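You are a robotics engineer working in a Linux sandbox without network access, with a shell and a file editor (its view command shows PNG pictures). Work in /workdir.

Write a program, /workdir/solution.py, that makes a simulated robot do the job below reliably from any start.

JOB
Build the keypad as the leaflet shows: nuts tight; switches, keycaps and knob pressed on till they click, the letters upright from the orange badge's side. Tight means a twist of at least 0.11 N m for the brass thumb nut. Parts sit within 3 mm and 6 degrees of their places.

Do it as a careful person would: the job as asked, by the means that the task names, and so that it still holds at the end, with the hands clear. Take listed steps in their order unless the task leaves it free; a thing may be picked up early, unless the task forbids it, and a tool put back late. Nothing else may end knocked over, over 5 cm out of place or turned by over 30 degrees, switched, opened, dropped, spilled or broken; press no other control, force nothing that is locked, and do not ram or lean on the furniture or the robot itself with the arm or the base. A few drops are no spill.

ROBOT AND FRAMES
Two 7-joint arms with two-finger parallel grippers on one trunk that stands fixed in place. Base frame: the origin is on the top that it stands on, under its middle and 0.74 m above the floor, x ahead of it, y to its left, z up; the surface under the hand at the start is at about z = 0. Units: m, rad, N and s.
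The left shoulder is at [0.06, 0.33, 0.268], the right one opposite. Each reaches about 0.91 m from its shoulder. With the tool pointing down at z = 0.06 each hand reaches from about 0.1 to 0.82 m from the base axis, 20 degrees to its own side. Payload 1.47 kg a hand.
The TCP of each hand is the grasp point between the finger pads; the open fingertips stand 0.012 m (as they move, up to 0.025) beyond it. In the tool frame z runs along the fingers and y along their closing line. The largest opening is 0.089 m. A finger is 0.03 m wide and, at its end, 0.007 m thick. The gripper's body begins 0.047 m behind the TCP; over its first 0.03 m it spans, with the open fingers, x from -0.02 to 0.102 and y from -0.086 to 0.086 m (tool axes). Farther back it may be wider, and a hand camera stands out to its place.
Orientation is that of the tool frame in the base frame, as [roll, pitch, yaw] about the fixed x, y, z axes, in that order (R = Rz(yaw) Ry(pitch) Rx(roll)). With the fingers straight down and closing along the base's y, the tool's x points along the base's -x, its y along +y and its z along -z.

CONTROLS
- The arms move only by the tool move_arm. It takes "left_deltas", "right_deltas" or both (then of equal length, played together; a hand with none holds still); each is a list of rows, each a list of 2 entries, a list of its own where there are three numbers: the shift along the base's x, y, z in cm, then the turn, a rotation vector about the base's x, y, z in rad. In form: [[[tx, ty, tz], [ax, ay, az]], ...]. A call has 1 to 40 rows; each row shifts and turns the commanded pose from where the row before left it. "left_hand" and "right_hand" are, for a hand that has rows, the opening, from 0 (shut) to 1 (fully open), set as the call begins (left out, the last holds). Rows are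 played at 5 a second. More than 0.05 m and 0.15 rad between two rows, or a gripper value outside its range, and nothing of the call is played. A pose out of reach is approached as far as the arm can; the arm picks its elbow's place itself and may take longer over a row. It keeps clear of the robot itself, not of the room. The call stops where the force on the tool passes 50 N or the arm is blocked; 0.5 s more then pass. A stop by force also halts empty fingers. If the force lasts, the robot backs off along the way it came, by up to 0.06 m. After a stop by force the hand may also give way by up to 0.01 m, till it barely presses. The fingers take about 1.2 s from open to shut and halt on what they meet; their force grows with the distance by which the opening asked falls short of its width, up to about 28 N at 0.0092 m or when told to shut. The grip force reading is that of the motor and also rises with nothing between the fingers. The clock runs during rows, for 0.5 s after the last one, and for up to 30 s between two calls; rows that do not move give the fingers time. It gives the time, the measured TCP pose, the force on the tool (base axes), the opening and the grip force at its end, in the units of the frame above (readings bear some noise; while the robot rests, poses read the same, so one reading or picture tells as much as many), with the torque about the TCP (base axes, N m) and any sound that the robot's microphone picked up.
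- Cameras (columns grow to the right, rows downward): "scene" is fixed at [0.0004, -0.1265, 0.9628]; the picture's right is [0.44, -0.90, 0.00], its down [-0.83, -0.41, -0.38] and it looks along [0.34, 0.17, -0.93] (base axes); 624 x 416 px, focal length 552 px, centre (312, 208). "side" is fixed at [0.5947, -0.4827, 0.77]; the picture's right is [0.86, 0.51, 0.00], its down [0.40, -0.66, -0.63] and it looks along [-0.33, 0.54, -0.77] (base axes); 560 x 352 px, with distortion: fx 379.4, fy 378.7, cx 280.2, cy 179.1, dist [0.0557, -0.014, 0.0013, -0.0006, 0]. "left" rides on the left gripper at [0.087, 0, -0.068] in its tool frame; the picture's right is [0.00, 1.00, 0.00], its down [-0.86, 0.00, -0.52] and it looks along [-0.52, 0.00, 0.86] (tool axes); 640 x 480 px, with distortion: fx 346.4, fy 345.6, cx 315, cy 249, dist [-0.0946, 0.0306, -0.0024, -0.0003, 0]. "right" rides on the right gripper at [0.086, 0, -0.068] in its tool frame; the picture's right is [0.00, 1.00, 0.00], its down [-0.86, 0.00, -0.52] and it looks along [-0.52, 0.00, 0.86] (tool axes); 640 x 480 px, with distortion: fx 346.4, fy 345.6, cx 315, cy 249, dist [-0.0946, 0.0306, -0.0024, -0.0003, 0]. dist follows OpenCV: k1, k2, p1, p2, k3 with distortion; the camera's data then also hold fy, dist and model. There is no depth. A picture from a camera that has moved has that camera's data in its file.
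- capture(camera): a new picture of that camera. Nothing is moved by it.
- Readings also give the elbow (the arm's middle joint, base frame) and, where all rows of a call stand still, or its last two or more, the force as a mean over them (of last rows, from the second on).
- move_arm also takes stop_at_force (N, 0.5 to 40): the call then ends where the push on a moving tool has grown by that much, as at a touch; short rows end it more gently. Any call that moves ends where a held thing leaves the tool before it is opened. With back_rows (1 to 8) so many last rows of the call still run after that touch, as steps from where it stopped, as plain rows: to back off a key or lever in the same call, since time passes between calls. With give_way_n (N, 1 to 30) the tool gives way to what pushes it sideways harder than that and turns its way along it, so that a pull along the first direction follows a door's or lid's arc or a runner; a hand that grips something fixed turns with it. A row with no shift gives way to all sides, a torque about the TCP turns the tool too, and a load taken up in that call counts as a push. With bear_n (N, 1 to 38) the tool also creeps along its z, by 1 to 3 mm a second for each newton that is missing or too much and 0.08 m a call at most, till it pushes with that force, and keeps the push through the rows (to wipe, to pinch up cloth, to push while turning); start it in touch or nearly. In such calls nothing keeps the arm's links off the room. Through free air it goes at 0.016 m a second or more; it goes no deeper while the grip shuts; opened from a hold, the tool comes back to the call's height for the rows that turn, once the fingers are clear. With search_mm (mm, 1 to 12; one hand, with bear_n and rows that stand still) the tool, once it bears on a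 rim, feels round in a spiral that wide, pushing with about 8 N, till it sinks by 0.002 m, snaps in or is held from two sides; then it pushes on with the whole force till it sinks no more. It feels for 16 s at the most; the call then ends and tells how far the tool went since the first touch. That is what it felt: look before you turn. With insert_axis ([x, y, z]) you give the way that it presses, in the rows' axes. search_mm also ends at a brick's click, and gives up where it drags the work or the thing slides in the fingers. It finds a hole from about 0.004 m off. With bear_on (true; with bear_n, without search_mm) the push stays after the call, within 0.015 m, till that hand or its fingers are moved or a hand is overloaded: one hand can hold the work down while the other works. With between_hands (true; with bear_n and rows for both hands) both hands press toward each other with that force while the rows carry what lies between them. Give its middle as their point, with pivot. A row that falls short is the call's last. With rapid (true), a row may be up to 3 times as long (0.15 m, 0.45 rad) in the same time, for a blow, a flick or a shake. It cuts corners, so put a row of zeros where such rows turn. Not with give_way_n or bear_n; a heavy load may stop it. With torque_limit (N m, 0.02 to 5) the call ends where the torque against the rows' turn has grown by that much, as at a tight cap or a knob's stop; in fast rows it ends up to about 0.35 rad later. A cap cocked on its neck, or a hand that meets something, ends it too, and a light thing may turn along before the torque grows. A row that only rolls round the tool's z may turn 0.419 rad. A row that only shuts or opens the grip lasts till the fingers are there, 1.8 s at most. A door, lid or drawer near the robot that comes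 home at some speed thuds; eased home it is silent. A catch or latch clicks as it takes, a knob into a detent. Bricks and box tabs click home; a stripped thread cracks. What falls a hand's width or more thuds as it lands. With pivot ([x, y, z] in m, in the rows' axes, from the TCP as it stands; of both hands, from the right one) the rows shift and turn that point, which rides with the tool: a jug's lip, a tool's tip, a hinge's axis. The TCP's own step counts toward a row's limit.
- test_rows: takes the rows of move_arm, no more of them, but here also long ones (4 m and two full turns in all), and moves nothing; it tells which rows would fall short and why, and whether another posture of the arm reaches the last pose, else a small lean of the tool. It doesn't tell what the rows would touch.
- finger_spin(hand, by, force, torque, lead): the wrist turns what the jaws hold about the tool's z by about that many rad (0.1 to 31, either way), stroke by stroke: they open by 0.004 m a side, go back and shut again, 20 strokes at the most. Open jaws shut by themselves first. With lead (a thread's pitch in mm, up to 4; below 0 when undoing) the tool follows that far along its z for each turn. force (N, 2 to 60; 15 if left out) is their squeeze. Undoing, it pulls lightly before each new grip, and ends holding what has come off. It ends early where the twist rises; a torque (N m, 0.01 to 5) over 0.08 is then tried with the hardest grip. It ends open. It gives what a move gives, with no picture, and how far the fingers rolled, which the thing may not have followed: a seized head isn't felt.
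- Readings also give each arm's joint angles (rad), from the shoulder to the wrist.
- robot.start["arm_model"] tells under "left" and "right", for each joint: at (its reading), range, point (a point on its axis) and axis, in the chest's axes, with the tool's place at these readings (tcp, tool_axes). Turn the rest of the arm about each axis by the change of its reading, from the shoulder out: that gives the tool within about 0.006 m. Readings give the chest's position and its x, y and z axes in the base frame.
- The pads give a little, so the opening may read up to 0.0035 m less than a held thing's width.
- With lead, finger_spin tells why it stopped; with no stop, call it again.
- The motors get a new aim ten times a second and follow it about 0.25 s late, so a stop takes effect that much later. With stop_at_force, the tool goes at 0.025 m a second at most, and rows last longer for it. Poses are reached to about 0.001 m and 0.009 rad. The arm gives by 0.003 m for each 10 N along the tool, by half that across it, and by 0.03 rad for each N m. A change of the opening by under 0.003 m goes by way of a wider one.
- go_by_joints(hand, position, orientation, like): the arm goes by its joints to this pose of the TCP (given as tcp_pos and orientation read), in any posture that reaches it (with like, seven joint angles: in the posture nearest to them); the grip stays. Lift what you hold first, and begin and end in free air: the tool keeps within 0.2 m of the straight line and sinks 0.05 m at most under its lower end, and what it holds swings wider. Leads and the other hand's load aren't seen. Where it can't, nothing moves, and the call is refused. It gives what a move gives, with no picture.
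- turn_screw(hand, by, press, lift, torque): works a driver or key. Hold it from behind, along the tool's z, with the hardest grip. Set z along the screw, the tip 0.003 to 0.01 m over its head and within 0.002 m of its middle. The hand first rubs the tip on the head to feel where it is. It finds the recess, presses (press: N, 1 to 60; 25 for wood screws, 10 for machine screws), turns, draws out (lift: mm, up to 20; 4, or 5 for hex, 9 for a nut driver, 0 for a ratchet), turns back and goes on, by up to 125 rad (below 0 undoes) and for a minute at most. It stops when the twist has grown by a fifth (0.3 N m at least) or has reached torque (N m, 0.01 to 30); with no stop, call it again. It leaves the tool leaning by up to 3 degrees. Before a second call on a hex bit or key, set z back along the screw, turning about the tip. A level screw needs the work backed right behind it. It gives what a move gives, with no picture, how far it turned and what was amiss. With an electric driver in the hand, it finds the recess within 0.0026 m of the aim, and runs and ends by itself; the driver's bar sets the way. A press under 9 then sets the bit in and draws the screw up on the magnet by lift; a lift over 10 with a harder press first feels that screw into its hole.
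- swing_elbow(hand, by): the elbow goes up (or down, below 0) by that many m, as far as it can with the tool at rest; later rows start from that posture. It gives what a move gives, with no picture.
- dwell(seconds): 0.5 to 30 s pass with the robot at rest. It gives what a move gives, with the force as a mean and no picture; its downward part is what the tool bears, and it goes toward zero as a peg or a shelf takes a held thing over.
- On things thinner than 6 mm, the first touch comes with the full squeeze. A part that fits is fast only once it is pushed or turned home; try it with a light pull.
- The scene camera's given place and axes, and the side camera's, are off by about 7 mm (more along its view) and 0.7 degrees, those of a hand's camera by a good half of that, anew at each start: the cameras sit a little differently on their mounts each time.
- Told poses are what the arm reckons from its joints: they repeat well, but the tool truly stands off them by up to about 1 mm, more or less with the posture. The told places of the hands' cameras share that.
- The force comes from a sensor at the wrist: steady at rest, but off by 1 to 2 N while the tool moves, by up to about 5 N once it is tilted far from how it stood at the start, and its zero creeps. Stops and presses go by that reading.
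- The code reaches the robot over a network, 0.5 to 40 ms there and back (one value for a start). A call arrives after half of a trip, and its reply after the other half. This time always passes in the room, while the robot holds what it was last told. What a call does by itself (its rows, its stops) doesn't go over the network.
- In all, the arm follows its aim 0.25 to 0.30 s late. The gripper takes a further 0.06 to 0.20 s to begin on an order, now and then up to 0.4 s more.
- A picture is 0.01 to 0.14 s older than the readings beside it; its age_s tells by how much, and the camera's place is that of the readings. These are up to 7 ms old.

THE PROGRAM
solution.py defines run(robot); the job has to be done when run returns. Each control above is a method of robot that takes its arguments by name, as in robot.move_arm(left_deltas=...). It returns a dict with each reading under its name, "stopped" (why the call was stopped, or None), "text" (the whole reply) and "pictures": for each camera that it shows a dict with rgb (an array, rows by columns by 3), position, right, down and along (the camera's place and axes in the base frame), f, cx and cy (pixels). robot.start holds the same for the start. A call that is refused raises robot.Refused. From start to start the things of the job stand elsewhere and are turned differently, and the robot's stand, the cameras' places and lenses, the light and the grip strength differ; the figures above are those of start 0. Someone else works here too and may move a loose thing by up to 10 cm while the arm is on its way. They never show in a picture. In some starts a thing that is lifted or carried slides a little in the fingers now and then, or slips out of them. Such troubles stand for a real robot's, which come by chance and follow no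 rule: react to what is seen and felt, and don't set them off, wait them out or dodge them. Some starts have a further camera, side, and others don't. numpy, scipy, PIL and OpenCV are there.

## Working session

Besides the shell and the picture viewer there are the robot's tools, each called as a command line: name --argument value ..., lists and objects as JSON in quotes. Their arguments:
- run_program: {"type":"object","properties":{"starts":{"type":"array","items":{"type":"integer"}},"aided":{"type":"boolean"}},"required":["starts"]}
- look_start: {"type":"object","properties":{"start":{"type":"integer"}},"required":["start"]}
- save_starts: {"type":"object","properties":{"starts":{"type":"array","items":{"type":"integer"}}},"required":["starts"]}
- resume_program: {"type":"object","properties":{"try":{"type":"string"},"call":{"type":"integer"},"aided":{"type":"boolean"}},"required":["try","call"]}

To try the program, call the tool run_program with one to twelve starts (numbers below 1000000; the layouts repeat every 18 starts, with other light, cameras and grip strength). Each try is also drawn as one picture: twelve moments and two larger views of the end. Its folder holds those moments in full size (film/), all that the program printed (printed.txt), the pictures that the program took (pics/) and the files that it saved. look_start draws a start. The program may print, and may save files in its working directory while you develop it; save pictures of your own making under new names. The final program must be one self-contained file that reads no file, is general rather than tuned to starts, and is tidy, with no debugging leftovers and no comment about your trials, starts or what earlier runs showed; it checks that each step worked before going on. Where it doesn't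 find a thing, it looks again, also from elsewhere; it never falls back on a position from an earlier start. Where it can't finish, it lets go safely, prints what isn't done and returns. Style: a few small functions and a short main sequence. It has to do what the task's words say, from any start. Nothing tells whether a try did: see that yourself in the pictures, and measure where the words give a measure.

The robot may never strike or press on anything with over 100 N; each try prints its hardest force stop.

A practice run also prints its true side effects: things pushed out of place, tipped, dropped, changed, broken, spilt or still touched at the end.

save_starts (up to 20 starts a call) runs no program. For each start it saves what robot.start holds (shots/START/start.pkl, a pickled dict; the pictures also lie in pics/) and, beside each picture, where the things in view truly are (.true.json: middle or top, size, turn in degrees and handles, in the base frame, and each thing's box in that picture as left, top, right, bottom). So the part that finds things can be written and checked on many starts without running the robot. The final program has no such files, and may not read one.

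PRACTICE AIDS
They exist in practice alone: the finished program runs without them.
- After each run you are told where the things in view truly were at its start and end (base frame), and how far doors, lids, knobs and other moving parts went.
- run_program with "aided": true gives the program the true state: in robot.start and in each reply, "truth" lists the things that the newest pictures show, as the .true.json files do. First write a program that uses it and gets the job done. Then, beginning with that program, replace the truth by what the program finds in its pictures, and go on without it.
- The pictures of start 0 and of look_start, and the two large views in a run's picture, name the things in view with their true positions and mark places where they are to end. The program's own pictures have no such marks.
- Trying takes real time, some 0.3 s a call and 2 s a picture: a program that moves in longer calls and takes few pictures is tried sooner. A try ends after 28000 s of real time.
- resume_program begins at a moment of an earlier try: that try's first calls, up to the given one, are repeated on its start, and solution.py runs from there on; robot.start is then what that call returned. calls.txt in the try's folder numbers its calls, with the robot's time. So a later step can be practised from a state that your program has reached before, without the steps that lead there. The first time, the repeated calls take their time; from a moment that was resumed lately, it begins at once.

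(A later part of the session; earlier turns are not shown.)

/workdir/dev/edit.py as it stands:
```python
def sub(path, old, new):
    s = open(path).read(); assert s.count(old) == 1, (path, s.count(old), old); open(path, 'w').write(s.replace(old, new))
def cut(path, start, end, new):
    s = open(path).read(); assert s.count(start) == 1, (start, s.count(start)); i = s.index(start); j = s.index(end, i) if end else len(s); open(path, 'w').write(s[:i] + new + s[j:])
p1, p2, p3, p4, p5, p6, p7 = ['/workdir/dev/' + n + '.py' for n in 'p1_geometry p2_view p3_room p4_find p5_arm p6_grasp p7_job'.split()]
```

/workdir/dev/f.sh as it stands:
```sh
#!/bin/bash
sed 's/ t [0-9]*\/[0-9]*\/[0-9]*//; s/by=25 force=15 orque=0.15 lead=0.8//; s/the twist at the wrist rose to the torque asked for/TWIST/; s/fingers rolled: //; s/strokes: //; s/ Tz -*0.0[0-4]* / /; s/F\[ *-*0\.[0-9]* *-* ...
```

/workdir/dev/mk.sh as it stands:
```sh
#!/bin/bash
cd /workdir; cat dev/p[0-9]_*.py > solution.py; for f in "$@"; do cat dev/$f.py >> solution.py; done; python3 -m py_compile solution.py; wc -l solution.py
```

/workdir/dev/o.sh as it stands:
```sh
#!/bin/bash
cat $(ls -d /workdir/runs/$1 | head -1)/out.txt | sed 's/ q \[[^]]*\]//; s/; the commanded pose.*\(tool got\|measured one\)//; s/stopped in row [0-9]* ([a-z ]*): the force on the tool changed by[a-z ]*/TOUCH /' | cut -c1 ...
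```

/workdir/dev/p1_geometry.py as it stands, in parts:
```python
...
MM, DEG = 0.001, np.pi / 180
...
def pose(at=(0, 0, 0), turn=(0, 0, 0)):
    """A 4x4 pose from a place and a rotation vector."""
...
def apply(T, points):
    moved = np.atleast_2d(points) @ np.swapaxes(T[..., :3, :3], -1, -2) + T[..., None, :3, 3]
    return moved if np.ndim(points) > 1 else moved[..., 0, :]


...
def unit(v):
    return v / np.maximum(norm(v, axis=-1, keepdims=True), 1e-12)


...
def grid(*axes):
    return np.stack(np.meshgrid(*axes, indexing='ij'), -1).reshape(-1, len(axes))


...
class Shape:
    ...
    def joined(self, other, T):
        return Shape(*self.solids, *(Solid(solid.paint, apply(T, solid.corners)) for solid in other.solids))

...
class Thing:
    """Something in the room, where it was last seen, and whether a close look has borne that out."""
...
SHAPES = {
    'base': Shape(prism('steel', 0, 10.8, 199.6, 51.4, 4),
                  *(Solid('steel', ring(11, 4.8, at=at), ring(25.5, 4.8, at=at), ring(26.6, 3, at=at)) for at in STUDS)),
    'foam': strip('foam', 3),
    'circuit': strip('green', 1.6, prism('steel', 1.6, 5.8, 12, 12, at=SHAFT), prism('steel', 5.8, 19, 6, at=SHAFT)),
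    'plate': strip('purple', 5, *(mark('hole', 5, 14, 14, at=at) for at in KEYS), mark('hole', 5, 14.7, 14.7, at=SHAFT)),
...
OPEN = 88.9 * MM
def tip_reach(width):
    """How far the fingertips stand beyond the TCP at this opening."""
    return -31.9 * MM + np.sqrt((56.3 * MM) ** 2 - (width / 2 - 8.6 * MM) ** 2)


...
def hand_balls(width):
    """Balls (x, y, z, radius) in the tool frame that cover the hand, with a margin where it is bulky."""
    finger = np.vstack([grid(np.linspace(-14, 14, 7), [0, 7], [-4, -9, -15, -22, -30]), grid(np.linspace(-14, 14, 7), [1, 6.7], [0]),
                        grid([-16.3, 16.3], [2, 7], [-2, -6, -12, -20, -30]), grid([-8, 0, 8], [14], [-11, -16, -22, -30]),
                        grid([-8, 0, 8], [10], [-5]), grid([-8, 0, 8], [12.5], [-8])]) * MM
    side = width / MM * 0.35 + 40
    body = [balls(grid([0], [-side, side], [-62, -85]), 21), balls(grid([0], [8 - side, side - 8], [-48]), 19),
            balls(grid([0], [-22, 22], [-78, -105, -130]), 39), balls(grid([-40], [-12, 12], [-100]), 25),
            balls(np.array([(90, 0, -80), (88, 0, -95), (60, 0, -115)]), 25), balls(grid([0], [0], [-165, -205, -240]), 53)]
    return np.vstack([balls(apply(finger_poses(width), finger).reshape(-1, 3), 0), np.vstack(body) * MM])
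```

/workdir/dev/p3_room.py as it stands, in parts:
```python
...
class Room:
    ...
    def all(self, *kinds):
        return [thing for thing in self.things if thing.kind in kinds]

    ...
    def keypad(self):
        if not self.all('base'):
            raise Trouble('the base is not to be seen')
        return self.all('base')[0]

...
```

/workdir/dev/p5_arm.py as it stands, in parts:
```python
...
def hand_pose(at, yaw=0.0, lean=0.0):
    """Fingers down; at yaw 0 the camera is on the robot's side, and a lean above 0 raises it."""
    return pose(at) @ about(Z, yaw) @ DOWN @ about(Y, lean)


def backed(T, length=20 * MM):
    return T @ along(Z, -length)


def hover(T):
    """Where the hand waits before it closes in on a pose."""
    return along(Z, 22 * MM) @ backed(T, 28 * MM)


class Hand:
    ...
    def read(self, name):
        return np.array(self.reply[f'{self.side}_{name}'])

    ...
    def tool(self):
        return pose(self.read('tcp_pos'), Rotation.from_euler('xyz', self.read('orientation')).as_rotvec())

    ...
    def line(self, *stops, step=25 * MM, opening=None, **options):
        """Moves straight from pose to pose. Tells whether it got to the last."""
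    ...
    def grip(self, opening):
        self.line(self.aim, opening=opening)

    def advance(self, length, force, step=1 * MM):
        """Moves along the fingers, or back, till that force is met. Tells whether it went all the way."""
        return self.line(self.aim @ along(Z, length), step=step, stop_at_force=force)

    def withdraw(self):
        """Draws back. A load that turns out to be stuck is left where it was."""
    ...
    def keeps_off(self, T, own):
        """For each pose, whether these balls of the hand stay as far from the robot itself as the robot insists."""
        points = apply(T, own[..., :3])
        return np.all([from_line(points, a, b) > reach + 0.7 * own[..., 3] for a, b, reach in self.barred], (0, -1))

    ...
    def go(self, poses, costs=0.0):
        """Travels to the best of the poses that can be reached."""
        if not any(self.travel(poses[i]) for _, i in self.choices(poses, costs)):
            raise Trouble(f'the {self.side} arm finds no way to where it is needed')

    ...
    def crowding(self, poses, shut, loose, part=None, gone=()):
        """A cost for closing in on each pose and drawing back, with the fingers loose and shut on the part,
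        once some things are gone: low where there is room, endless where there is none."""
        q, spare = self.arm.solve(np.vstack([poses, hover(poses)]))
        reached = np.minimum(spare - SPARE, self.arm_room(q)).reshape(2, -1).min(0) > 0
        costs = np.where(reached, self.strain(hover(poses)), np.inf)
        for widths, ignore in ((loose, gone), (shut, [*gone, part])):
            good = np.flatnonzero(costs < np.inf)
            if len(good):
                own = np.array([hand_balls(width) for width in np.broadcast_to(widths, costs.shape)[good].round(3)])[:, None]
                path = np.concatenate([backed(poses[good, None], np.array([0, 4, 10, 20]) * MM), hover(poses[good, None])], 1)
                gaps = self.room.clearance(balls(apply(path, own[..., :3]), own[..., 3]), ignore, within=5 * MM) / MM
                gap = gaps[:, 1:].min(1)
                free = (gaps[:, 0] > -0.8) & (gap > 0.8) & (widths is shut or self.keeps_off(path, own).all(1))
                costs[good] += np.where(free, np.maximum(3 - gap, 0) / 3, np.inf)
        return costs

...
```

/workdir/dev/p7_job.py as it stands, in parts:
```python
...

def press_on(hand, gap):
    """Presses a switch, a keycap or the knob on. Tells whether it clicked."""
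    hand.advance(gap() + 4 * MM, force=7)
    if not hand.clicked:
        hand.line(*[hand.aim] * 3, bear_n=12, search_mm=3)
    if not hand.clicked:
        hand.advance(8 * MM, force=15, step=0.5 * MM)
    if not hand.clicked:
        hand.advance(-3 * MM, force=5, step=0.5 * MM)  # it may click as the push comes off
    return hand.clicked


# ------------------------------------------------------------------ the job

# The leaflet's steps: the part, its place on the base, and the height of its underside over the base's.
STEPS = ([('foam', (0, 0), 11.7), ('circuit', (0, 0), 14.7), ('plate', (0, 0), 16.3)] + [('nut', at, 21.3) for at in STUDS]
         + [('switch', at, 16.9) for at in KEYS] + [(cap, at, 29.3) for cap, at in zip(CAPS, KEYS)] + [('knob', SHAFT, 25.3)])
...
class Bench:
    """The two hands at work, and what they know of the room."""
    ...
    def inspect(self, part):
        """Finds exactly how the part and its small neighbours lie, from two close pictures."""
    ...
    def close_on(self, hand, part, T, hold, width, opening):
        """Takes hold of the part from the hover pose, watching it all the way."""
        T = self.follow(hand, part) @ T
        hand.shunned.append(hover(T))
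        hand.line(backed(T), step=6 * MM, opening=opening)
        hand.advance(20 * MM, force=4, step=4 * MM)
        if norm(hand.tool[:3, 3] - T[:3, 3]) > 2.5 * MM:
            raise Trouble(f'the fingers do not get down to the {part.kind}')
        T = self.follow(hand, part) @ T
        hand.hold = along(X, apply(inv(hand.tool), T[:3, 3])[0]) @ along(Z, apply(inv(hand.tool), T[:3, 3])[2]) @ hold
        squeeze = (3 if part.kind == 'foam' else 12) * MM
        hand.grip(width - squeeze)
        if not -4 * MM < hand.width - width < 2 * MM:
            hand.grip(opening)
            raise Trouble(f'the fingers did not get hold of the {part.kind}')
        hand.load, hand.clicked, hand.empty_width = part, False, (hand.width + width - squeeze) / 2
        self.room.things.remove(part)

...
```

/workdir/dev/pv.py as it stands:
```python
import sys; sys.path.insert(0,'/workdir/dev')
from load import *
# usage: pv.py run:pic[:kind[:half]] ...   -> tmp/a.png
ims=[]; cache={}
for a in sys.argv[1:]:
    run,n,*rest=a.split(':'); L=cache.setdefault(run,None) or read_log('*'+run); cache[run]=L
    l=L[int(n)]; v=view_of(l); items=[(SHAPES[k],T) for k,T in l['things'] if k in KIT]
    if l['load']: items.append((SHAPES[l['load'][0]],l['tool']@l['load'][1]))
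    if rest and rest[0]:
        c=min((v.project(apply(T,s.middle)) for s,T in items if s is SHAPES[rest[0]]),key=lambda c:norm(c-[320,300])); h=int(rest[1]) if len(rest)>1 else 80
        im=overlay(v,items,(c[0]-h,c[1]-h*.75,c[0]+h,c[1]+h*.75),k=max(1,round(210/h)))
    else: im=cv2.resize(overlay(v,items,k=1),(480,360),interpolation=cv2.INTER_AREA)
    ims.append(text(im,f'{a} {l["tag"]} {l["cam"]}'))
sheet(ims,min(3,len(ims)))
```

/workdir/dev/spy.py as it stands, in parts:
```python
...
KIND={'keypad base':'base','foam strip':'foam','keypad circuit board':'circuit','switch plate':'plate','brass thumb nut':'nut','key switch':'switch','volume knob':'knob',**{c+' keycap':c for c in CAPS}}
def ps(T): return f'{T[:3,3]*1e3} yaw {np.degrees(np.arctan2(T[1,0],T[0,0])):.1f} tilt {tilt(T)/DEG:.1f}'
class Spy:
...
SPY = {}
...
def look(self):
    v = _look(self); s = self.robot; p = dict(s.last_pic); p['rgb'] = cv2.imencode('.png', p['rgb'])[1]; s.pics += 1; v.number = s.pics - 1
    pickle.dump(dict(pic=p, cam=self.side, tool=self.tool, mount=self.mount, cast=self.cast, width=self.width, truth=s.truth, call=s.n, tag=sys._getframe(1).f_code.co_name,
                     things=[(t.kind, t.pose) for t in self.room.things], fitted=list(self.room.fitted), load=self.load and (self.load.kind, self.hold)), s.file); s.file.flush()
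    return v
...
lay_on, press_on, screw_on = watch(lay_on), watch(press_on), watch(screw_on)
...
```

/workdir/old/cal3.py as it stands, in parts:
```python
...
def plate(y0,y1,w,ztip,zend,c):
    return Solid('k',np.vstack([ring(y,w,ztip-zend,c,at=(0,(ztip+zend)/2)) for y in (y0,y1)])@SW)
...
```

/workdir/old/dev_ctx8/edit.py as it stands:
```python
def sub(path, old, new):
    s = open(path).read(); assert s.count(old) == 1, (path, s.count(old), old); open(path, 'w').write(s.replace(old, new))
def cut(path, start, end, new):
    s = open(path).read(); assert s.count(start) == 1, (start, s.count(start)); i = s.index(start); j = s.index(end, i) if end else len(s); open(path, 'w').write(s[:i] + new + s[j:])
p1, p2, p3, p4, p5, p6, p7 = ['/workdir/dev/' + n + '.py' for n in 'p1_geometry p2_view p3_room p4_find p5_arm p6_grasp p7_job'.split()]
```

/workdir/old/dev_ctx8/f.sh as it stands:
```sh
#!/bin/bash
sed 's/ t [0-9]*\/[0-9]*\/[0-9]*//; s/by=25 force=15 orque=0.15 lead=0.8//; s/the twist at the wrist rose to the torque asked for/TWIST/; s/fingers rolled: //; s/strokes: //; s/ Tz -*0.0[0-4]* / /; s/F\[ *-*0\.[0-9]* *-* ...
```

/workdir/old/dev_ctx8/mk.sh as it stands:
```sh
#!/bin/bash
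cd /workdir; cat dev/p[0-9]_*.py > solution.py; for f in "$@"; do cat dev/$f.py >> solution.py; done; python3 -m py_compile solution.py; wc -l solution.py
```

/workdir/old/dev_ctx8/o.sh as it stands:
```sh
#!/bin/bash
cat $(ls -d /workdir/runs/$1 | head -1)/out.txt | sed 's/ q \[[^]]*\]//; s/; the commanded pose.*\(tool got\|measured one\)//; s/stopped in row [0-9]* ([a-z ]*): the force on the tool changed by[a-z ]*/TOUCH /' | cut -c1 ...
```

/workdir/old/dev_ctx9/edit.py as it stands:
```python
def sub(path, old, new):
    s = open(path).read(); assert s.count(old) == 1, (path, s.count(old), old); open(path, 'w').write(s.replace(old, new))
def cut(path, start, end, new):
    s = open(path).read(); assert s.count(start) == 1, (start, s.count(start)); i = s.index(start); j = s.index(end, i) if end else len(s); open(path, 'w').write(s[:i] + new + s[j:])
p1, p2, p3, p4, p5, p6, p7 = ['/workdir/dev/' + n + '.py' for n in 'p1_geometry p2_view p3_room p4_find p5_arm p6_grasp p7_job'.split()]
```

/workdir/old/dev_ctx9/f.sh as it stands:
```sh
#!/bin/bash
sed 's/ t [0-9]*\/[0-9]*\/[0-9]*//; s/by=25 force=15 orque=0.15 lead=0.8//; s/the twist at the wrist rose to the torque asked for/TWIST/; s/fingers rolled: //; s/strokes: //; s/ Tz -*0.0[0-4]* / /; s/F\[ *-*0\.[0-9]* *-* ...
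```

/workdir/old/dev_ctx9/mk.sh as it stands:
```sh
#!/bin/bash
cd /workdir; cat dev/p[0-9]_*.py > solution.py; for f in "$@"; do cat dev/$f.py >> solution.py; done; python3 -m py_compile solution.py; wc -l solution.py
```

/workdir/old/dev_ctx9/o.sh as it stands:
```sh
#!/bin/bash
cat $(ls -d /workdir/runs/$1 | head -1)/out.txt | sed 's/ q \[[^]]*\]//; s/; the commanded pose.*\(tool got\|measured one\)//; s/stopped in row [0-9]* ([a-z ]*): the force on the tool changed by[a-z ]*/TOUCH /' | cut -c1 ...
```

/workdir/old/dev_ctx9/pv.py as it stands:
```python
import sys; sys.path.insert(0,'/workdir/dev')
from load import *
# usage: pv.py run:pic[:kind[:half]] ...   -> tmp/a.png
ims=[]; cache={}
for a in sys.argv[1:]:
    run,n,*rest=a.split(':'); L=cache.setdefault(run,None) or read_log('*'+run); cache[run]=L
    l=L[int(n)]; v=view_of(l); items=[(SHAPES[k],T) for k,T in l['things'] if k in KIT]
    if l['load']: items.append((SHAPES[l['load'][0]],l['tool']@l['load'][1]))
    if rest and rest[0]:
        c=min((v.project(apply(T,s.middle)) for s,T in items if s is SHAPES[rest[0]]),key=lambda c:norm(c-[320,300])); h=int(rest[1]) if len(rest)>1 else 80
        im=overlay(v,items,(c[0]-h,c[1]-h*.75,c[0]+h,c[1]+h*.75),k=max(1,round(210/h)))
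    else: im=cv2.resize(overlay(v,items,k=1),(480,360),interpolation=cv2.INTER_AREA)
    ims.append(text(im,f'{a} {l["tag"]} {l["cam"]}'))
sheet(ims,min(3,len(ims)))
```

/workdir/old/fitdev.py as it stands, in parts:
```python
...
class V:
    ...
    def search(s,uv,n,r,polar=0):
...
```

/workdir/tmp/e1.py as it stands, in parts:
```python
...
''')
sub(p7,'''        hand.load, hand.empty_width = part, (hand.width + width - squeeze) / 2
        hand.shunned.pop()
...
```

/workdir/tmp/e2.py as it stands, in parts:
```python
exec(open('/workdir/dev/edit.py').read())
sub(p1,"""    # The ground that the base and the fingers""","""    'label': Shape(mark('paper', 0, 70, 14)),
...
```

```bash
cd /workdir && dev/o.sh 034_start124 500| dev/f.sh 200 | sed -n '/^ #296 /,/^ #342 /p' | grep -v ' go ' | sed 's/stopped in row 3 (right hand)://; s/the right tool went since the first touch//' | cut -c1-150; grep -n 'heard' runs/034_start124/calls.txt | head -3; head -c 600 runs/034_start124/calls.txt; ls runs/034_start124
```

```text
 #296 mo r [315. -55.9 104.4] y90 l1 w 14.3 
 #297 mo r [314.5 -56.2 64.2] y90 l1 w 14.3 
 #298 mo r [315.4 -56.8 64.8] y90 l1 w 14.3 
 #299 mo r [314.8 -57.8 65.3] y90 l0 w 14.3 
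 #300 mo r [314.9 -56. 55.3] y90 l0 force=7 F[1.2 0.7 1. ] w 14.3 TOUCH ['heard: snap']
 FASTEN press_on gap 10.2 -> 0.2 True
 #301 mo r [314.7 -57.1 55.4] y90 l1 _hand=0.24 F[1. 0. 0.2] w 21.6 ['heard: pop']
 #302 mo r [314.1 -57.1 105.3] y90 l1 force=7 w 21.6 
Trying again: the switch came loose again.
 #303 mo r [314.2 -56.8 105.5] y90 l1 _hand=1.0 w 88.8 
 inspect base pic 75 share 0.66 col 0.66 [314.9 -47.7 8. ] yaw -90.1 tilt 0.6 ERR [ 0. 1.1 -0.7] dy -0.1 tt 0
 inspect switch pic 75 share 0.76 col 0.46 [315. -53.4 25.4] yaw -0.3 tilt 0.0 ERR [-0. 1.6 0.3] dy -0.3 tt 0
 inspect switch pic 77 share 0.82 col 0.60 [315.1 -53.5 25.5] yaw 0.2 tilt 0.0 ERR [0.1 1.5 0.4] dy 0.2 tt 0
 GRASP switch right hold [ 3.5 0. 29.8] w 14
 follow switch pic 78 share 0.75 moved [-0.1 -0.2 0. ] [-0. 0. -1.] ERR [-0. 1.3 0.4] dy -0.8 tt 0
 #314 mo r [314.9 -56.8 74.9] y-91 l-0 _hand=0.242 w 21.3 
 #315 mo r [314.9 -56.5 55.1] y-91 l-0 force=4 F[ 0.6 -0.2 1.2] w 21.3 TOUCH 
 follow switch pic 79 share 0.73 moved [0.1 0.2 0. ] [-0. 0. 0.2] ERR [0.1 1.5 0.4] dy -0.6 tt 0
 #317 mo r [315.1 -56.4 55.3] y-91 l-0 _hand=0.028 F[2. 0.3 1.2] w 14.3 ['heard: snap']
 #318 mo r [315.1 -56.4 55.3] y-91 l-0 force=7 F[1.4 0.3 0.9] w 14.3 TOUCH 
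 #319 mo r [314.7 -56.3 55.3] y-92 l0 ear_n=12 ch_mm=3 F[1.9 0.7 0.2] Tz 0.08 w 14.3  it sank and bears again, or is held from two ['the right tool we
 #320 mo r [314.8 -56.2 55.3] y-92 l-0 force=15 F[1.4 0.4 1.1] Tz 0.08 w 14.3 TOUCH 
 #321 mo r [314.8 -56.2 55.3] y-92 l-0 force=5 F[ 1.3 -0.1 0.3] Tz 0.08 w 14.3 TOUCH 
 FASTEN press_on gap 0.9 -> 0.9 False
 #322 mo r [314.6 -56.4 105.3] y-92 l-0 force=7 F[ 1.1 0.1 -0.3] w 14.3 ['heard: pop']
 bring switch pic 80 share 0.83 moved [-0. 0. -0.2] [0.1 0.3 0. ] ERR [0.2 1.2 0.5] dy -0.0 tt 1
 #325 mo r [315.2 -50.1 104.4] y90 l-1 F[1. 0.1 0.2] w 14.3 
 #326 mo r [314.9 -50.1 64.1] y90 l-1 F[1.1 0.1 0.2] w 14.3 
 #327 mo r [315.6 -50.3 64.8] y90 l-0 F[ 1.1 -0.2 0.1] w 14.3 
 #328 mo r [315.2 -50.8 64.8] y90 l-0 w 14.3 
 #329 mo r [315. -50.5 59. ] y90 l-0 force=7 F[1.2 0.4 0.9] w 14.3 TOUCH 
 #330 mo r [315. -50.1 58.3] y89 l0 ear_n=12 ch_mm=3 F[1.7 0.2 0.5] w 14.3  it sank and bears again, or is held from two [': [-0.
 #331 mo r [315.1 -50.1 58.3] y89 l0 force=15 F[1.1 0.2 1.1] w 14.3 TOUCH 
 #332 mo r [315. -50.1 58.3] y89 l0 force=5 F[1. 0.2 0. ] w 14.3 TOUCH 
 FASTEN press_on gap 10.1 -> 3.6 False
 #333 mo r [314.8 -50. 108.1] y89 l0 force=7 F[ 1.4 -0.1 -0.2] w 14.3 ['heard: pop']
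 bring switch pic 81 share 0.85 moved [-0. 0. 0.2] [ 0.1 1. -0.1] ERR [-0.1 1. 1.2] dy -0.5 tt 0
 #336 mo r [315. -49.7 105. ] y-270 l1 F[1. 0.1 0.3] w 14.3 
 #337 mo r [315.2 -50.6 64.1] y-270 l1 w 14.3 
 #338 mo r [315.1 -50.3 58.4] y-270 l1 force=7 F[ 1.6 1.3 -1.8] w 14.3 TOUCH ['heard: snap']
 FASTEN press_on gap 9.6 -> 3.9 True
 #339 mo r [315.3 -50.3 59.3] y-270 l1 _hand=0.24 w 21.6 
 #340 mo r [315.2 -50.5 108.6] y-270 l1 force=7 w 21.6 
== STEP switch call 340 t 1576
 #341 mo r [315.2 -50.4 108.6] y-270 l1 _hand=1.0 w 88.8 
1 1.9 s go_by_joints
2 4.7 s go_by_joints
3 6.7 s go_by_joints
4 8.2 s move_arm
5 8.2 s capture
6 9.6 s move_arm
7 9.6 s capture
8 11.0 s move_arm
9 11.0 s capture
10 11.3 s capture
11 12.9 s go_by_joints
12 12.9 s capture
13 16.5 s go_by_joints
14 16.6 s capture
15 18.7 s go_by_joints
16 18.7 s capture
17 20.9 s go_by_joints
18 22.8 s go_by_joints
19 24.6 s move_arm
20 24.6 s capture
21 26.0 s move_arm
22 26.0 s capture
23 27.3 s move_arm
24 27.4 s capture
25 27.6 s capture
26 29.1 s go_by_joints
27 29.1 s capture
28 32.7 s go_by_joints
29 32.7 s capture
30 34.7 s go_by_joints
31 34.7 s captucalls.txt
film
film.png
log.pkl
out.txt
pics
printed.txt
solution.py
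```

```bash
cd /workdir && cat > tmp/s1.py <<'E'
import glob,re,numpy as np
rows=[]
for d in sorted(glob.glob('/workdir/runs/02[589]_*')+glob.glob('/workdir/runs/034_*')):
    L=open(d+'/out.txt').read().split('\n'); step=None; hold=None; nsw=0; M=[]
    for i,l in enumerate(L):
        if l.startswith('== STEP'): step=l.split()[2]; nsw+=step=='switch'
        if l.startswith(' GRASP'): hold=float(re.search(r'hold \[ *([-0-9.]+)',l).group(1))
        m=re.match(r'    #(\d+) (mo|go) (.) \[([^]]*)\] y(-?\d+) l(-?\d+).* F\[([^]]*)\] Tz (\S+)',l)
        if m and step=='switch': M.append((nsw,hold,np.array(m.group(4).split(),float),int(m.group(5)),np.array(m.group(7).split(),float),float(m.group(8)),l,m.group(1)))
    for k,x in enumerate(M[:-2]):
        if 'snap' in x[6] and ('force=7' in x[6] or 'ch_mm' in x[6]) and x[2][2]<60:
            pre=M[k-1]; nx=M[k+1]; pop='pop' in nx[6] or 'pop' in M[k+2][6]
            rows.append((pop,x[0],abs(x[1]),'ch_mm' in x[6],np.linalg.norm((x[2]-pre[2])[:2]),np.linalg.norm((x[4]-pre[4])[:2]),x[4][2]-pre[4][2],abs(x[5]),np.linalg.norm((nx[2]-x[2])[:2]),nx[2][2]-x[2][2]))
            if pop: print(d[14:],x[7],np.round(rows[-1][1:],2))
R=np.array(rows,float); np.set_printoptions(precision=2,suppress=True)
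print('pop n hold search shift dFlat dFz Tz nextshift nextdz'); print(len(R),R[R[:,0]==0].mean(0),R[R[:,0]==0].std(0)); print(R[R[:,0]==1].mean(0))
for n in range(1,6): print(n,[(h,int((R[(R[:,1]==n)&(R[:,2]==h),0]).sum()),int(((R[:,1]==n)&(R[:,2]==h)).sum())) for h in (0,3.5)])
E
python3 tmp/s1.py
```

```text
028_start87 255 [ 4.    3.5   0.    0.76  0.67  0.7   0.    0.14 -0.1 ]
029_start101 158 [1.   0.   0.   0.51 0.42 0.8  0.01 0.32 0.1 ]
029_start93 195 [1.   0.   0.   0.41 0.45 1.5  0.02 0.5  0.5 ]
029_start96 653 [5.   3.5  0.   0.61 1.71 1.   0.01 0.22 0.  ]
029_start96 660 [5.   3.5  0.   0.91 1.53 0.6  0.06 0.45 0.1 ]
029_start97 300 [ 3.    3.5   1.    1.75  0.41 -0.9   0.01  0.14 -0.1 ]
029_start97 309 [3.   3.5  0.   0.71 0.36 0.1  0.01 0.28 0.  ]
034_start113 413 [4.   3.5  0.   0.64 1.39 0.5  0.07 0.54 0.1 ]
034_start119 357 [5.   3.5  0.   0.2  1.2  1.2  0.03 0.1  0.3 ]
034_start124 300 [4.   3.5  0.   1.8  0.92 0.5  0.   1.12 0.1 ]
pop n hold search shift dFlat dFz Tz nextshift nextdz
117 [0.   2.95 2.81 0.14 0.53 0.56 0.21 0.01 0.24 0.04] [0.   1.4  1.39 0.35 0.39 0.39 0.97 0.01 0.32 0.2 ]
[1.   3.5  2.8  0.1  0.83 0.91 0.6  0.02 0.38 0.1 ]
1 [(0, 2, 23), (3.5, 0, 1)]
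2 [(0, 0, 0), (3.5, 0, 22)]
3 [(0, 0, 0), (3.5, 2, 24)]
4 [(0, 0, 0), (3.5, 3, 24)]
5 [(0, 0, 0), (3.5, 3, 23)]
```

```bash
cd /workdir && for r in 034_start116 034_start117; do echo "## $r"; dev/o.sh $r 500| dev/f.sh 200 | awk '/STEP plate/{p=1} p' | grep -v 'follow\|^ #[0-9]* go' | cut -c1-135 | awk '/slipped/{s=1} !s || !/^ #/' | head -34; done
```

```text
## 034_start116
== STEP plate call 85 t 233
 inspect plate pic 25 share 0.95 col 1.35 [284.2 238.2 16.1] yaw 0.1 tilt 0.1 ERR [-0.8 0.2 -1.4] dy 0.1 tt 0
 GRASP plate left hold [-0. -0. 23.5] w 42
 #93 mo l [284.8 237.7 60.7] y-180 l-0 _hand=0.551 w 48.8 
 #94 mo l [284.2 238.1 40.1] y-180 l-0 force=4 w 48.8 
 #96 mo l [284.4 238. 40.3] y-180 l-0 _hand=0.337 w 42.0 
 #97 mo l [284. 238.5 90.4] y-180 l-0 force=7 w 42.0 
Trying again: the plate has slipped out of the fingers.
 SURVEY base(265,-1) plate(293,110) nut(319,-18) nut(183,-69) white(110,53) red(201,76) knob(300,-216) blue(305,-140) switch(137,163) y
 inspect plate pic 37 share 0.66 col 1.20 [293.7 108.9 17.5] yaw 127.8 tilt 28.0 ERR [-6.4 8.6 -0.2] dy 179.8 tt 28
 SHIFT plate [293.7 108.9 17.5] yaw 127.8 tilt 28.0
Trying again: the plate cannot be taken hold of.
 inspect plate pic 39 share 0.65 col 1.25 [293.7 108.8 17.3] yaw 127.8 tilt 27.6 ERR [-6.4 8.6 -0.5] dy 179.8 tt 28
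 SHIFT plate [293.7 108.8 17.3] yaw 127.8 tilt 27.6
Trying again: the plate cannot be taken hold of.
 SURVEY base(265,-1) plate(300,102) nut(319,-18) white(111,53) red(201,76) nut(183,-68) blue(305,-140) knob(299,-216) switch(136,164) s
 inspect plate pic 49 share 0.92 col 1.22 [299.3 101.2 16.9] yaw -52.1 tilt 27.5 ERR [-0.8 0.9 -0.9] dy -0.1 tt 28
 SHIFT plate [299.3 101.2 16.9] yaw -52.1 tilt 27.5
 inspect nut pic 51 share 0.87 col 0.87 [318.2 -17.3 8.1] yaw 15.7 tilt 0.0 ERR [-0.8 0.7 -0.6] dy 0.0 tt 0
 GRASP nut left hold [ 0.5 0. 27.2] w 18
 inspect plate pic 55 share 0.97 col 1.22 [299. 101.1 17. ] yaw -52.1 tilt 27.8 ERR [-1. 0.8 -0.8] dy -0.1 tt 28
 SHIFT plate [299. 101.1 17. ] yaw -52.1 tilt 27.8
Trying again: the plate cannot be taken hold of.
 inspect plate pic 57 share 0.97 col 1.15 [299.2 100.9 17.2] yaw -52.2 tilt 27.7 ERR [-0.9 0.7 -0.5] dy -0.2 tt 28
 SHIFT plate [299.2 100.9 17.2] yaw -52.2 tilt 27.7
Trying again: the plate cannot be taken hold of.
 inspect plate pic 59 share 0.98 col 1.08 [299.3 101.1 17. ] yaw -52.0 tilt 27.8 ERR [-0.8 0.8 -0.8] dy -0.0 tt 28
 SHIFT plate [299.3 101.1 17. ] yaw -52.0 tilt 27.8
Trying again: the plate cannot be taken hold of.
 SURVEY base(265,-1) plate(300,102) nut(341,-41) nut(183,-69) red(203,76) white(110,52) knob(300,-216) switch(135,162) switch(107,2) bl
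 inspect plate pic 69 share 0.91 col 1.27 [300.4 100. 17.2] yaw -52.2 tilt 27.9 ERR [ 0.3 -0.3 -0.6] dy -0.2 tt 28
 SHIFT plate [300.4 100. 17.2] yaw -52.2 tilt 27.9
Trying again: the plate cannot be taken hold of.
 inspect plate pic 71 share 0.95 col 1.29 [300.3 100. 17.1] yaw -52.2 tilt 27.8 ERR [ 0.2 -0.3 -0.7] dy -0.2 tt 28
## 034_start117
== STEP plate call 215 t 586
 inspect plate pic 57 share 0.93 col 1.36 [335.1 288.2 16.4] yaw -0.0 tilt 0.1 ERR [ 0.1 0.2 -1.1] dy -0.0 tt 0
 GRASP plate left hold [-0. -0. 23.5] w 42
 #222 mo l [334.9 288.2 60.2] y-180 l-0 _hand=0.551 w 48.8 
 #223 mo l [335.1 288.1 40.2] y-180 l-0 force=4 w 48.8 
 #225 mo l [335.3 288.2 40.3] y-180 l0 _hand=0.337 w 42.0 
 #226 mo l [334.9 288.5 90.8] y-180 l-0 force=7 F[-0.1 0.3 -1.5] w 42.0 
 #228 mo l [291. 140.9 98.4] y83 l0 F[ 0.1 0.3 -1.4] w 42.0 
 bring plate pic 60 share 0.91 moved [0. 0. 0.2] [-0.3 0. -0.1] ERR [ 0. -1.1 0. ] dy -0.4 tt 0
 #230 mo l [391.1 128. 98.6] y83 l0 F[-0.2 0.5 -1.4] w 42.0 
 bring plate pic 61 share 0.93 moved [-0.1 -0. 0.1] [-0.2 0.1 -0.2] ERR [ 0.1 -0.9 0.1] dy -0.4 tt 0
 #232 mo l [340.5 134.9 98.1] y83 l0 F[-0.1 0.1 -1.4] w 42.0 
 #233 mo l [340.5 134.5 65.8] y83 l0 F[ 0.4 0.2 -1.3] w 42.0 
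 #234 mo l [341.7 134.6 66.7] y83 l0 F[-0.1 0.3 -1.1] w 42.0 
 #235 mo l [340.8 135.7 66.3] y83 l0 F[ 0.2 0.1 -1.3] w 42.0 
 #236 mo l [340.8 135. 53.8] y83 l0 force=4 F[-0.2 -0.6 -1.3] w 42.0 TOUCH 
 FASTEN lay_on gap 18.5 -> 6.0 False
 #237 mo l [340.2 135.7 104.2] y83 l0 force=7 F[ 0.5 0.2 -1.1] w 42.0 
 #239 mo l [302.2 139.6 98.1] y83 l-0 w 29.6 stopped in row 3 (left hand): the held thing left the tool; the commanded p 
Trying again: the plate has slipped out of the fingers.
 SURVEY base(341,135) plate(311,139) white(312,-257) green(158,246) red(260,151) blue(346,-112) yellow(497,-217) nut(340,-41) switch(33
 inspect plate pic 71 share 0.92 col 0.97 [313.6 138.4 18.7] yaw -97.2 tilt 33.9 ERR [ 0.2 -0.4 -1.2] dy -0.2 tt 34
 SHIFT plate [313.6 138.4 18.7] yaw -97.2 tilt 33.9
 inspect switch pic 73 share 0.87 col 0.73 [277.9 224. 8.5] yaw 47.1 tilt 0.1 ERR [-0.1 -0. 0.4] dy 0.1 tt 0
 GRASP switch left hold [ 5.7 0. 27.3] w 14
 inspect plate pic 77 share 0.90 col 1.20 [313.6 138.6 18.8] yaw -97.2 tilt 34.1 ERR [ 0.2 -0.2 -1.1] dy -0.2 tt 34
 SHIFT plate [313.6 138.6 18.8] yaw -97.2 tilt 34.1
 inspect red pic 79 share 0.95 col 0.89 [259.3 150.2 7.3] yaw 0.3 tilt 0.0 ERR [ 0.3 0.2 -0.7] dy 0.3 tt 0
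 GRASP red left hold [-5.5 -0. 25.4] w 18
 inspect plate pic 83 share 0.91 col 1.20 [313.7 138.5 19.2] yaw -97.2 tilt 34.1 ERR [ 0.3 -0.3 -0.8] dy -0.2 tt 34
 SHIFT plate [313.7 138.5 19.2] yaw -97.2 tilt 34.1
Trying again: the plate cannot be taken hold of.
 inspect plate pic 85 share 0.90 col 1.07 [313.7 138.3 19. ] yaw -97.3 tilt 34.2 ERR [ 0.3 -0.5 -0.9] dy -0.3 tt 34
 SHIFT plate [313.7 138.3 19. ] yaw -97.3 tilt 34.2
```

```bash
cd /workdir && python3 dev/pv.py 034_start116:54 034_start116:55 034_start116:44 034_start117:70 034_start117:71 034_start117:77; dev/o.sh 034_start117 500| dev/f.sh 200 | awk '/STEP circuit/{exit} 1' | grep -v 'follow\|^ #[0-9]* go\|bring' | cut -c1-135 | awk '/does not go/{s=1} !s || !/^ #/' | grep 'TOUCH\|^ [A-Zi]\|Try' | head -34
```

```text
 SURVEY base(341,134) foam(413,120) circuit(412,-100) plate(335,288) white(312,-257) green(158,246) red(209,-104) blue(346,-113) yellow
 inspect base pic 9 share 0.73 col 1.70 [340.6 135.4 7.5] yaw -97.2 tilt 1.5 ERR [ 0. 0.3 -1.2] dy -0.2 tt 0
 inspect foam pic 11 share 0.79 col 1.30 [412.9 120. 16.3] yaw -90.1 tilt 0.1 ERR [-0.1 -0. -1.1] dy -0.1 tt 0
 GRASP foam left hold [ 0. 0. 21.5] w 42
 #57 mo l [343.4 135.2 54.5] y-97 l-0 force=4 w 42.0 TOUCH 
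 FASTEN lay_on gap 20.0 -> 15.1 False
 #68 mo l [343.4 134.8 54.9] y-97 l0 force=4 w 42.0 TOUCH 
 FASTEN lay_on gap 21.2 -> 15.4 False
 #79 mo l [343. 134.7 54.2] y-97 l0 force=4 w 42.0 TOUCH 
 FASTEN lay_on gap 21.6 -> 14.8 False
Trying again: the foam does not go into its place.
 inspect base pic 21 share 0.72 col 1.70 [341.1 135. 8.4] yaw -97.2 tilt 0.2 ERR [ 0.1 -0.1 -0.3] dy -0.2 tt 0
 inspect foam pic 23 share 0.86 col 1.52 [259.4 70.4 7. ] yaw -89.9 tilt 0.2 ERR [ 0.4 -0.6 -1.5] dy 0.1 tt 0
 SHIFT foam [259.4 70.4 7. ] yaw -89.9 tilt 0.2
 GRASP foam left hold [-15.2 -0. 22.7] w 42
 inspect foam pic 27 share 0.84 col 1.47 [260.1 80.6 6.9] yaw 89.7 tilt 0.1 ERR [ 0. 0.6 -1.6] dy -0.3 tt 0
 SHIFT foam [260.1 80.6 6.9] yaw 89.7 tilt 0.1
 GRASP foam left hold [-15.2 -0. 22.7] w 42
 inspect foam pic 31 share 0.81 col 1.49 [270.4 8.9 6.3] yaw 89.9 tilt 5.1 ERR [ 0.5 -1.1 -2.1] dy -0.1 tt 0
 SHIFT foam [270.4 8.9 6.3] yaw 89.9 tilt 5.1
 inspect nut pic 33 share 0.70 col 1.00 [233.8 -60.9 8.4] yaw 53.1 tilt 0.0 ERR [-0.2 0.1 -0.3] dy 0.0 tt 0
 inspect red pic 33 share 0.92 col 0.91 [ 209.7 -104. 8. ] yaw 54.1 tilt 0.1 ERR [-0.3 -0. -0. ] dy 0.1 tt 0
 GRASP nut left hold [ 5.5 0. 27.2] w 18
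 inspect foam pic 37 share 0.84 col 1.43 [270.4 8.8 6.8] yaw 90.0 tilt 0.1 ERR [ 0.4 -1.2 -1.7] dy 0.0 tt 0
 SHIFT foam [270.4 8.8 6.8] yaw 90.0 tilt 0.1
 inspect red pic 39 share 0.81 col 0.91 [ 210. -104. 7.7] yaw 54.9 tilt 0.0 ERR [ 0. -0. -0.3] dy 0.9 tt 0
 GRASP red left hold [-5.5 -0. 25.4] w 18
 inspect foam pic 43 share 0.82 col 1.50 [270.2 9.2 7.3] yaw 90.1 tilt 0.1 ERR [ 0.2 -0.8 -1.2] dy 0.1 tt 0
 GRASP foam left hold [ 0. 0. 23.3] w 42
 FASTEN lay_on gap 17.8 -> 0.2 True
```

View /workdir/tmp/a.png

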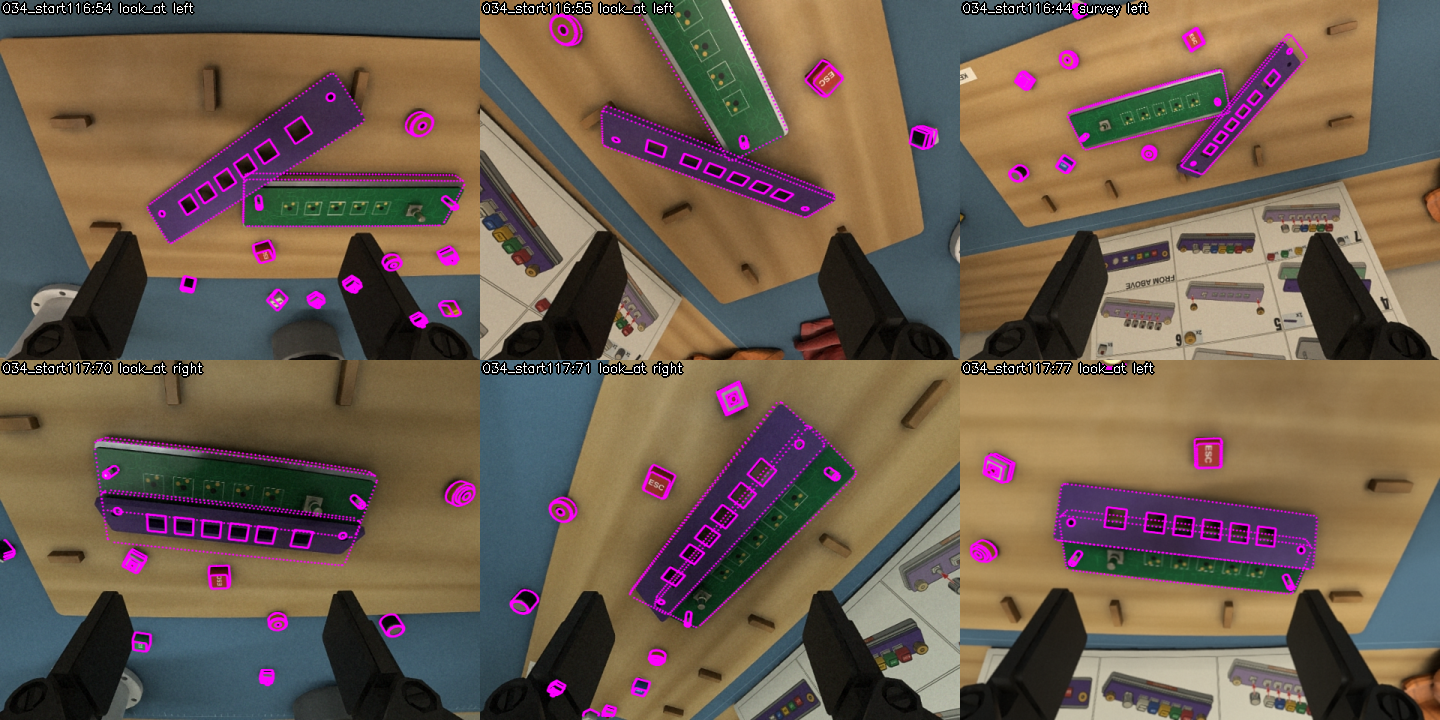

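```bash
cd /workdir && cat > tmp/e3.py <<'E'
exec(open('/workdir/dev/edit.py').read())
sub(p1,"grid(np.linspace(-14, 14, 7), [0, 7], [-4, -9, -15, -22, -30]), grid(np.linspace(-14, 14, 7), [1, 6.7], [0]),","grid(np.linspace(-14, 14, 7), [0, 7], [-1, -5, -10, -16, -23, -30]), grid(np.linspace(-14, 14, 7), [1, 6.7], [0]),")
sub(p5,"np.array([0, 4, 10, 20]) * MM","np.array([0, 2, 4, 10, 20]) * MM")
sub(p5,"""                gap = gaps[:, 1:].min(1)
                free = (gaps[:, 0] > -0.8) & (gap > 0.8) & (widths is shut or self.keeps_off(path, own).all(1))
                costs[good] += np.where(free, np.maximum(3 - gap, 0) / 3, np.inf)
""","""                free = (gaps[:, 0] > -0.8) & (gaps[:, 1:].min(1) > 0.8) & (widths is shut or self.keeps_off(path, own).all(1))
                costs[good] += np.where(free, np.maximum(3 - gaps[:, 2:].min(1), 0) / 3, np.inf)
""")
cut(p7,"def press_on(hand, gap):","# ------------------------------------------------------------------ the job",'''def press_on(hand, gap):
    """Presses a switch, a keycap or the knob on. Tells whether it clicked home."""
    if not hand.clicked:
        hand.advance(gap() + 4 * MM, force=7)
    if not hand.clicked:
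        hand.line(*[hand.aim] * 3, bear_n=12, search_mm=3)
    if not hand.clicked or hand.load.kind != 'switch':  # a hard push may spring a switch that has clicked
        hand.advance(8 * MM, force=15, step=0.5 * MM)
    if not hand.clicked:
        hand.advance(-3 * MM, force=5, step=0.5 * MM)  # it may click as the push comes off
    hand.clicked &= gap() < 2.5 * MM
    return hand.clicked


''')
sub(p7,"""        squeeze = (3 if part.kind == 'foam' else 12) * MM
""","""        squeeze, hand.clicked = (3 if part.kind == 'foam' else 12) * MM, False
""")
sub(p7,"hand.load, hand.clicked, hand.empty_width = part, False, (hand","hand.load, hand.empty_width = part, (hand")
E
python3 tmp/e3.py; cat > dev/resume.py <<'E'


import glob, json
def restore(bench, name, call):
    L = []
    with open(f'/workdir/runs/{name}/log.pkl', 'rb') as f:
        while True:
            try: l = pickle.load(f)
            except Exception: break
            if l['call'] > call: break
            L.append(l)
    for hand in bench.hands:
        l = [l for l in L if l['cam'] == hand.side][-1]; hand.mount, hand.cast = l['mount'], l['cast']
        hand.parked = hand.tool[2, 3] > 0.4
    l = L[-1]; shape = SHAPES['base']
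    for k, at, h in STEPS[:len(l['fitted'])]: shape = shape.joined(SHAPES[k], pose(np.r_[at, h] * MM))
    bench.room.fitted = list(l['fitted']); bench.room.things = [Thing(k, T, shape if k == 'base' else None) for k, T in l['things'] if k != 'cloth']
    bench.room.keypad.sure = True
def tell(hand, *kinds):
    hand.look()
    for t in SPY['r'].truth:
        if KIND.get(t['name']) in kinds: print('  TRUE', t['name'], np.array(t['centre']) * 1e3, t['yaw'], t['tilt'])
def run(robot):
    SPY['r'] = Spy(robot)
    try: exec(open('/workdir/dev/trial.py').read(), {**globals(), 'bench': Bench(SPY['r'])})
    except Exception: traceback.print_exc(file=sys.stdout)
    print('END calls', SPY['r'].n, 't', round(time.time() - SPY['r'].t0))
E
grep -n 'call' runs/034_start117/out.txt | head -0; grep -B3 -m1 'SHIFT plate' runs/034_start117/out.txt | cut -c1-100
cat > dev/trial.py <<'E'
restore(bench, '034_start117', 272)
room = bench.room; plate = room.all('plate')[0]; print(ps(plate.pose), [h.parked for h in bench.hands])
hand = [h for h in bench.hands if not h.parked][0]
def drag(part, at, way, force, yaw):
    p = apply(part.pose, np.r_[at, part.shape.half[2] * 2 / MM] * MM)
    T = hand_pose(p + (tip_reach(0) + 4 * MM) * Z, yaw)
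    hand.go(hover(T)[None]); hand.line(backed(T), opening=0); hand.grip(0); hand.advance(30 * MM, force=2, step=2 * MM)
    hand.line(pose(way) @ hand.aim, step=2 * MM, bear_n=force); hand.aim = hand.tool
    hand.withdraw(); hand.grip(OPEN); tell(hand, part.kind, 'base'); bench.inspect(part)
down = unit(plate.pose[:3, 2] * [1, 1, 0]); side = np.sign(down @ plate.pose[:3, 1])
drag(plate, (-20, 8 * side), down * 40 * MM, 3, 83 * DEG)
hand = [h for h in bench.hands if not h.parked][0]
drag(plate, (-20, 8 * side), down * 30 * MM, 6, 83 * DEG)
E
dev/mk.sh spy resume
```

```text
    #259 go r [318.3 139.1 129.5] y-180 l0  F[-0.3  0.2  0.5] Tz -0.01 w 88.8 q [1.04, 0.32, 0.03, 1
    #261 go r [307.4 145.3 129.4] y-60 l-0  F[-0.4  0.4  0.7] Tz -0.01 w 88.8 q [1.01, 0.33, 0.09, 1
  inspect plate pic 71 share 0.92 col 0.97 [313.6 138.4  18.7] yaw -97.2 tilt 33.9 ERR [ 0.2 -0.4 -1
 SHIFT plate [313.6 138.4  18.7] yaw -97.2 tilt 33.9
1634 solution.py
```

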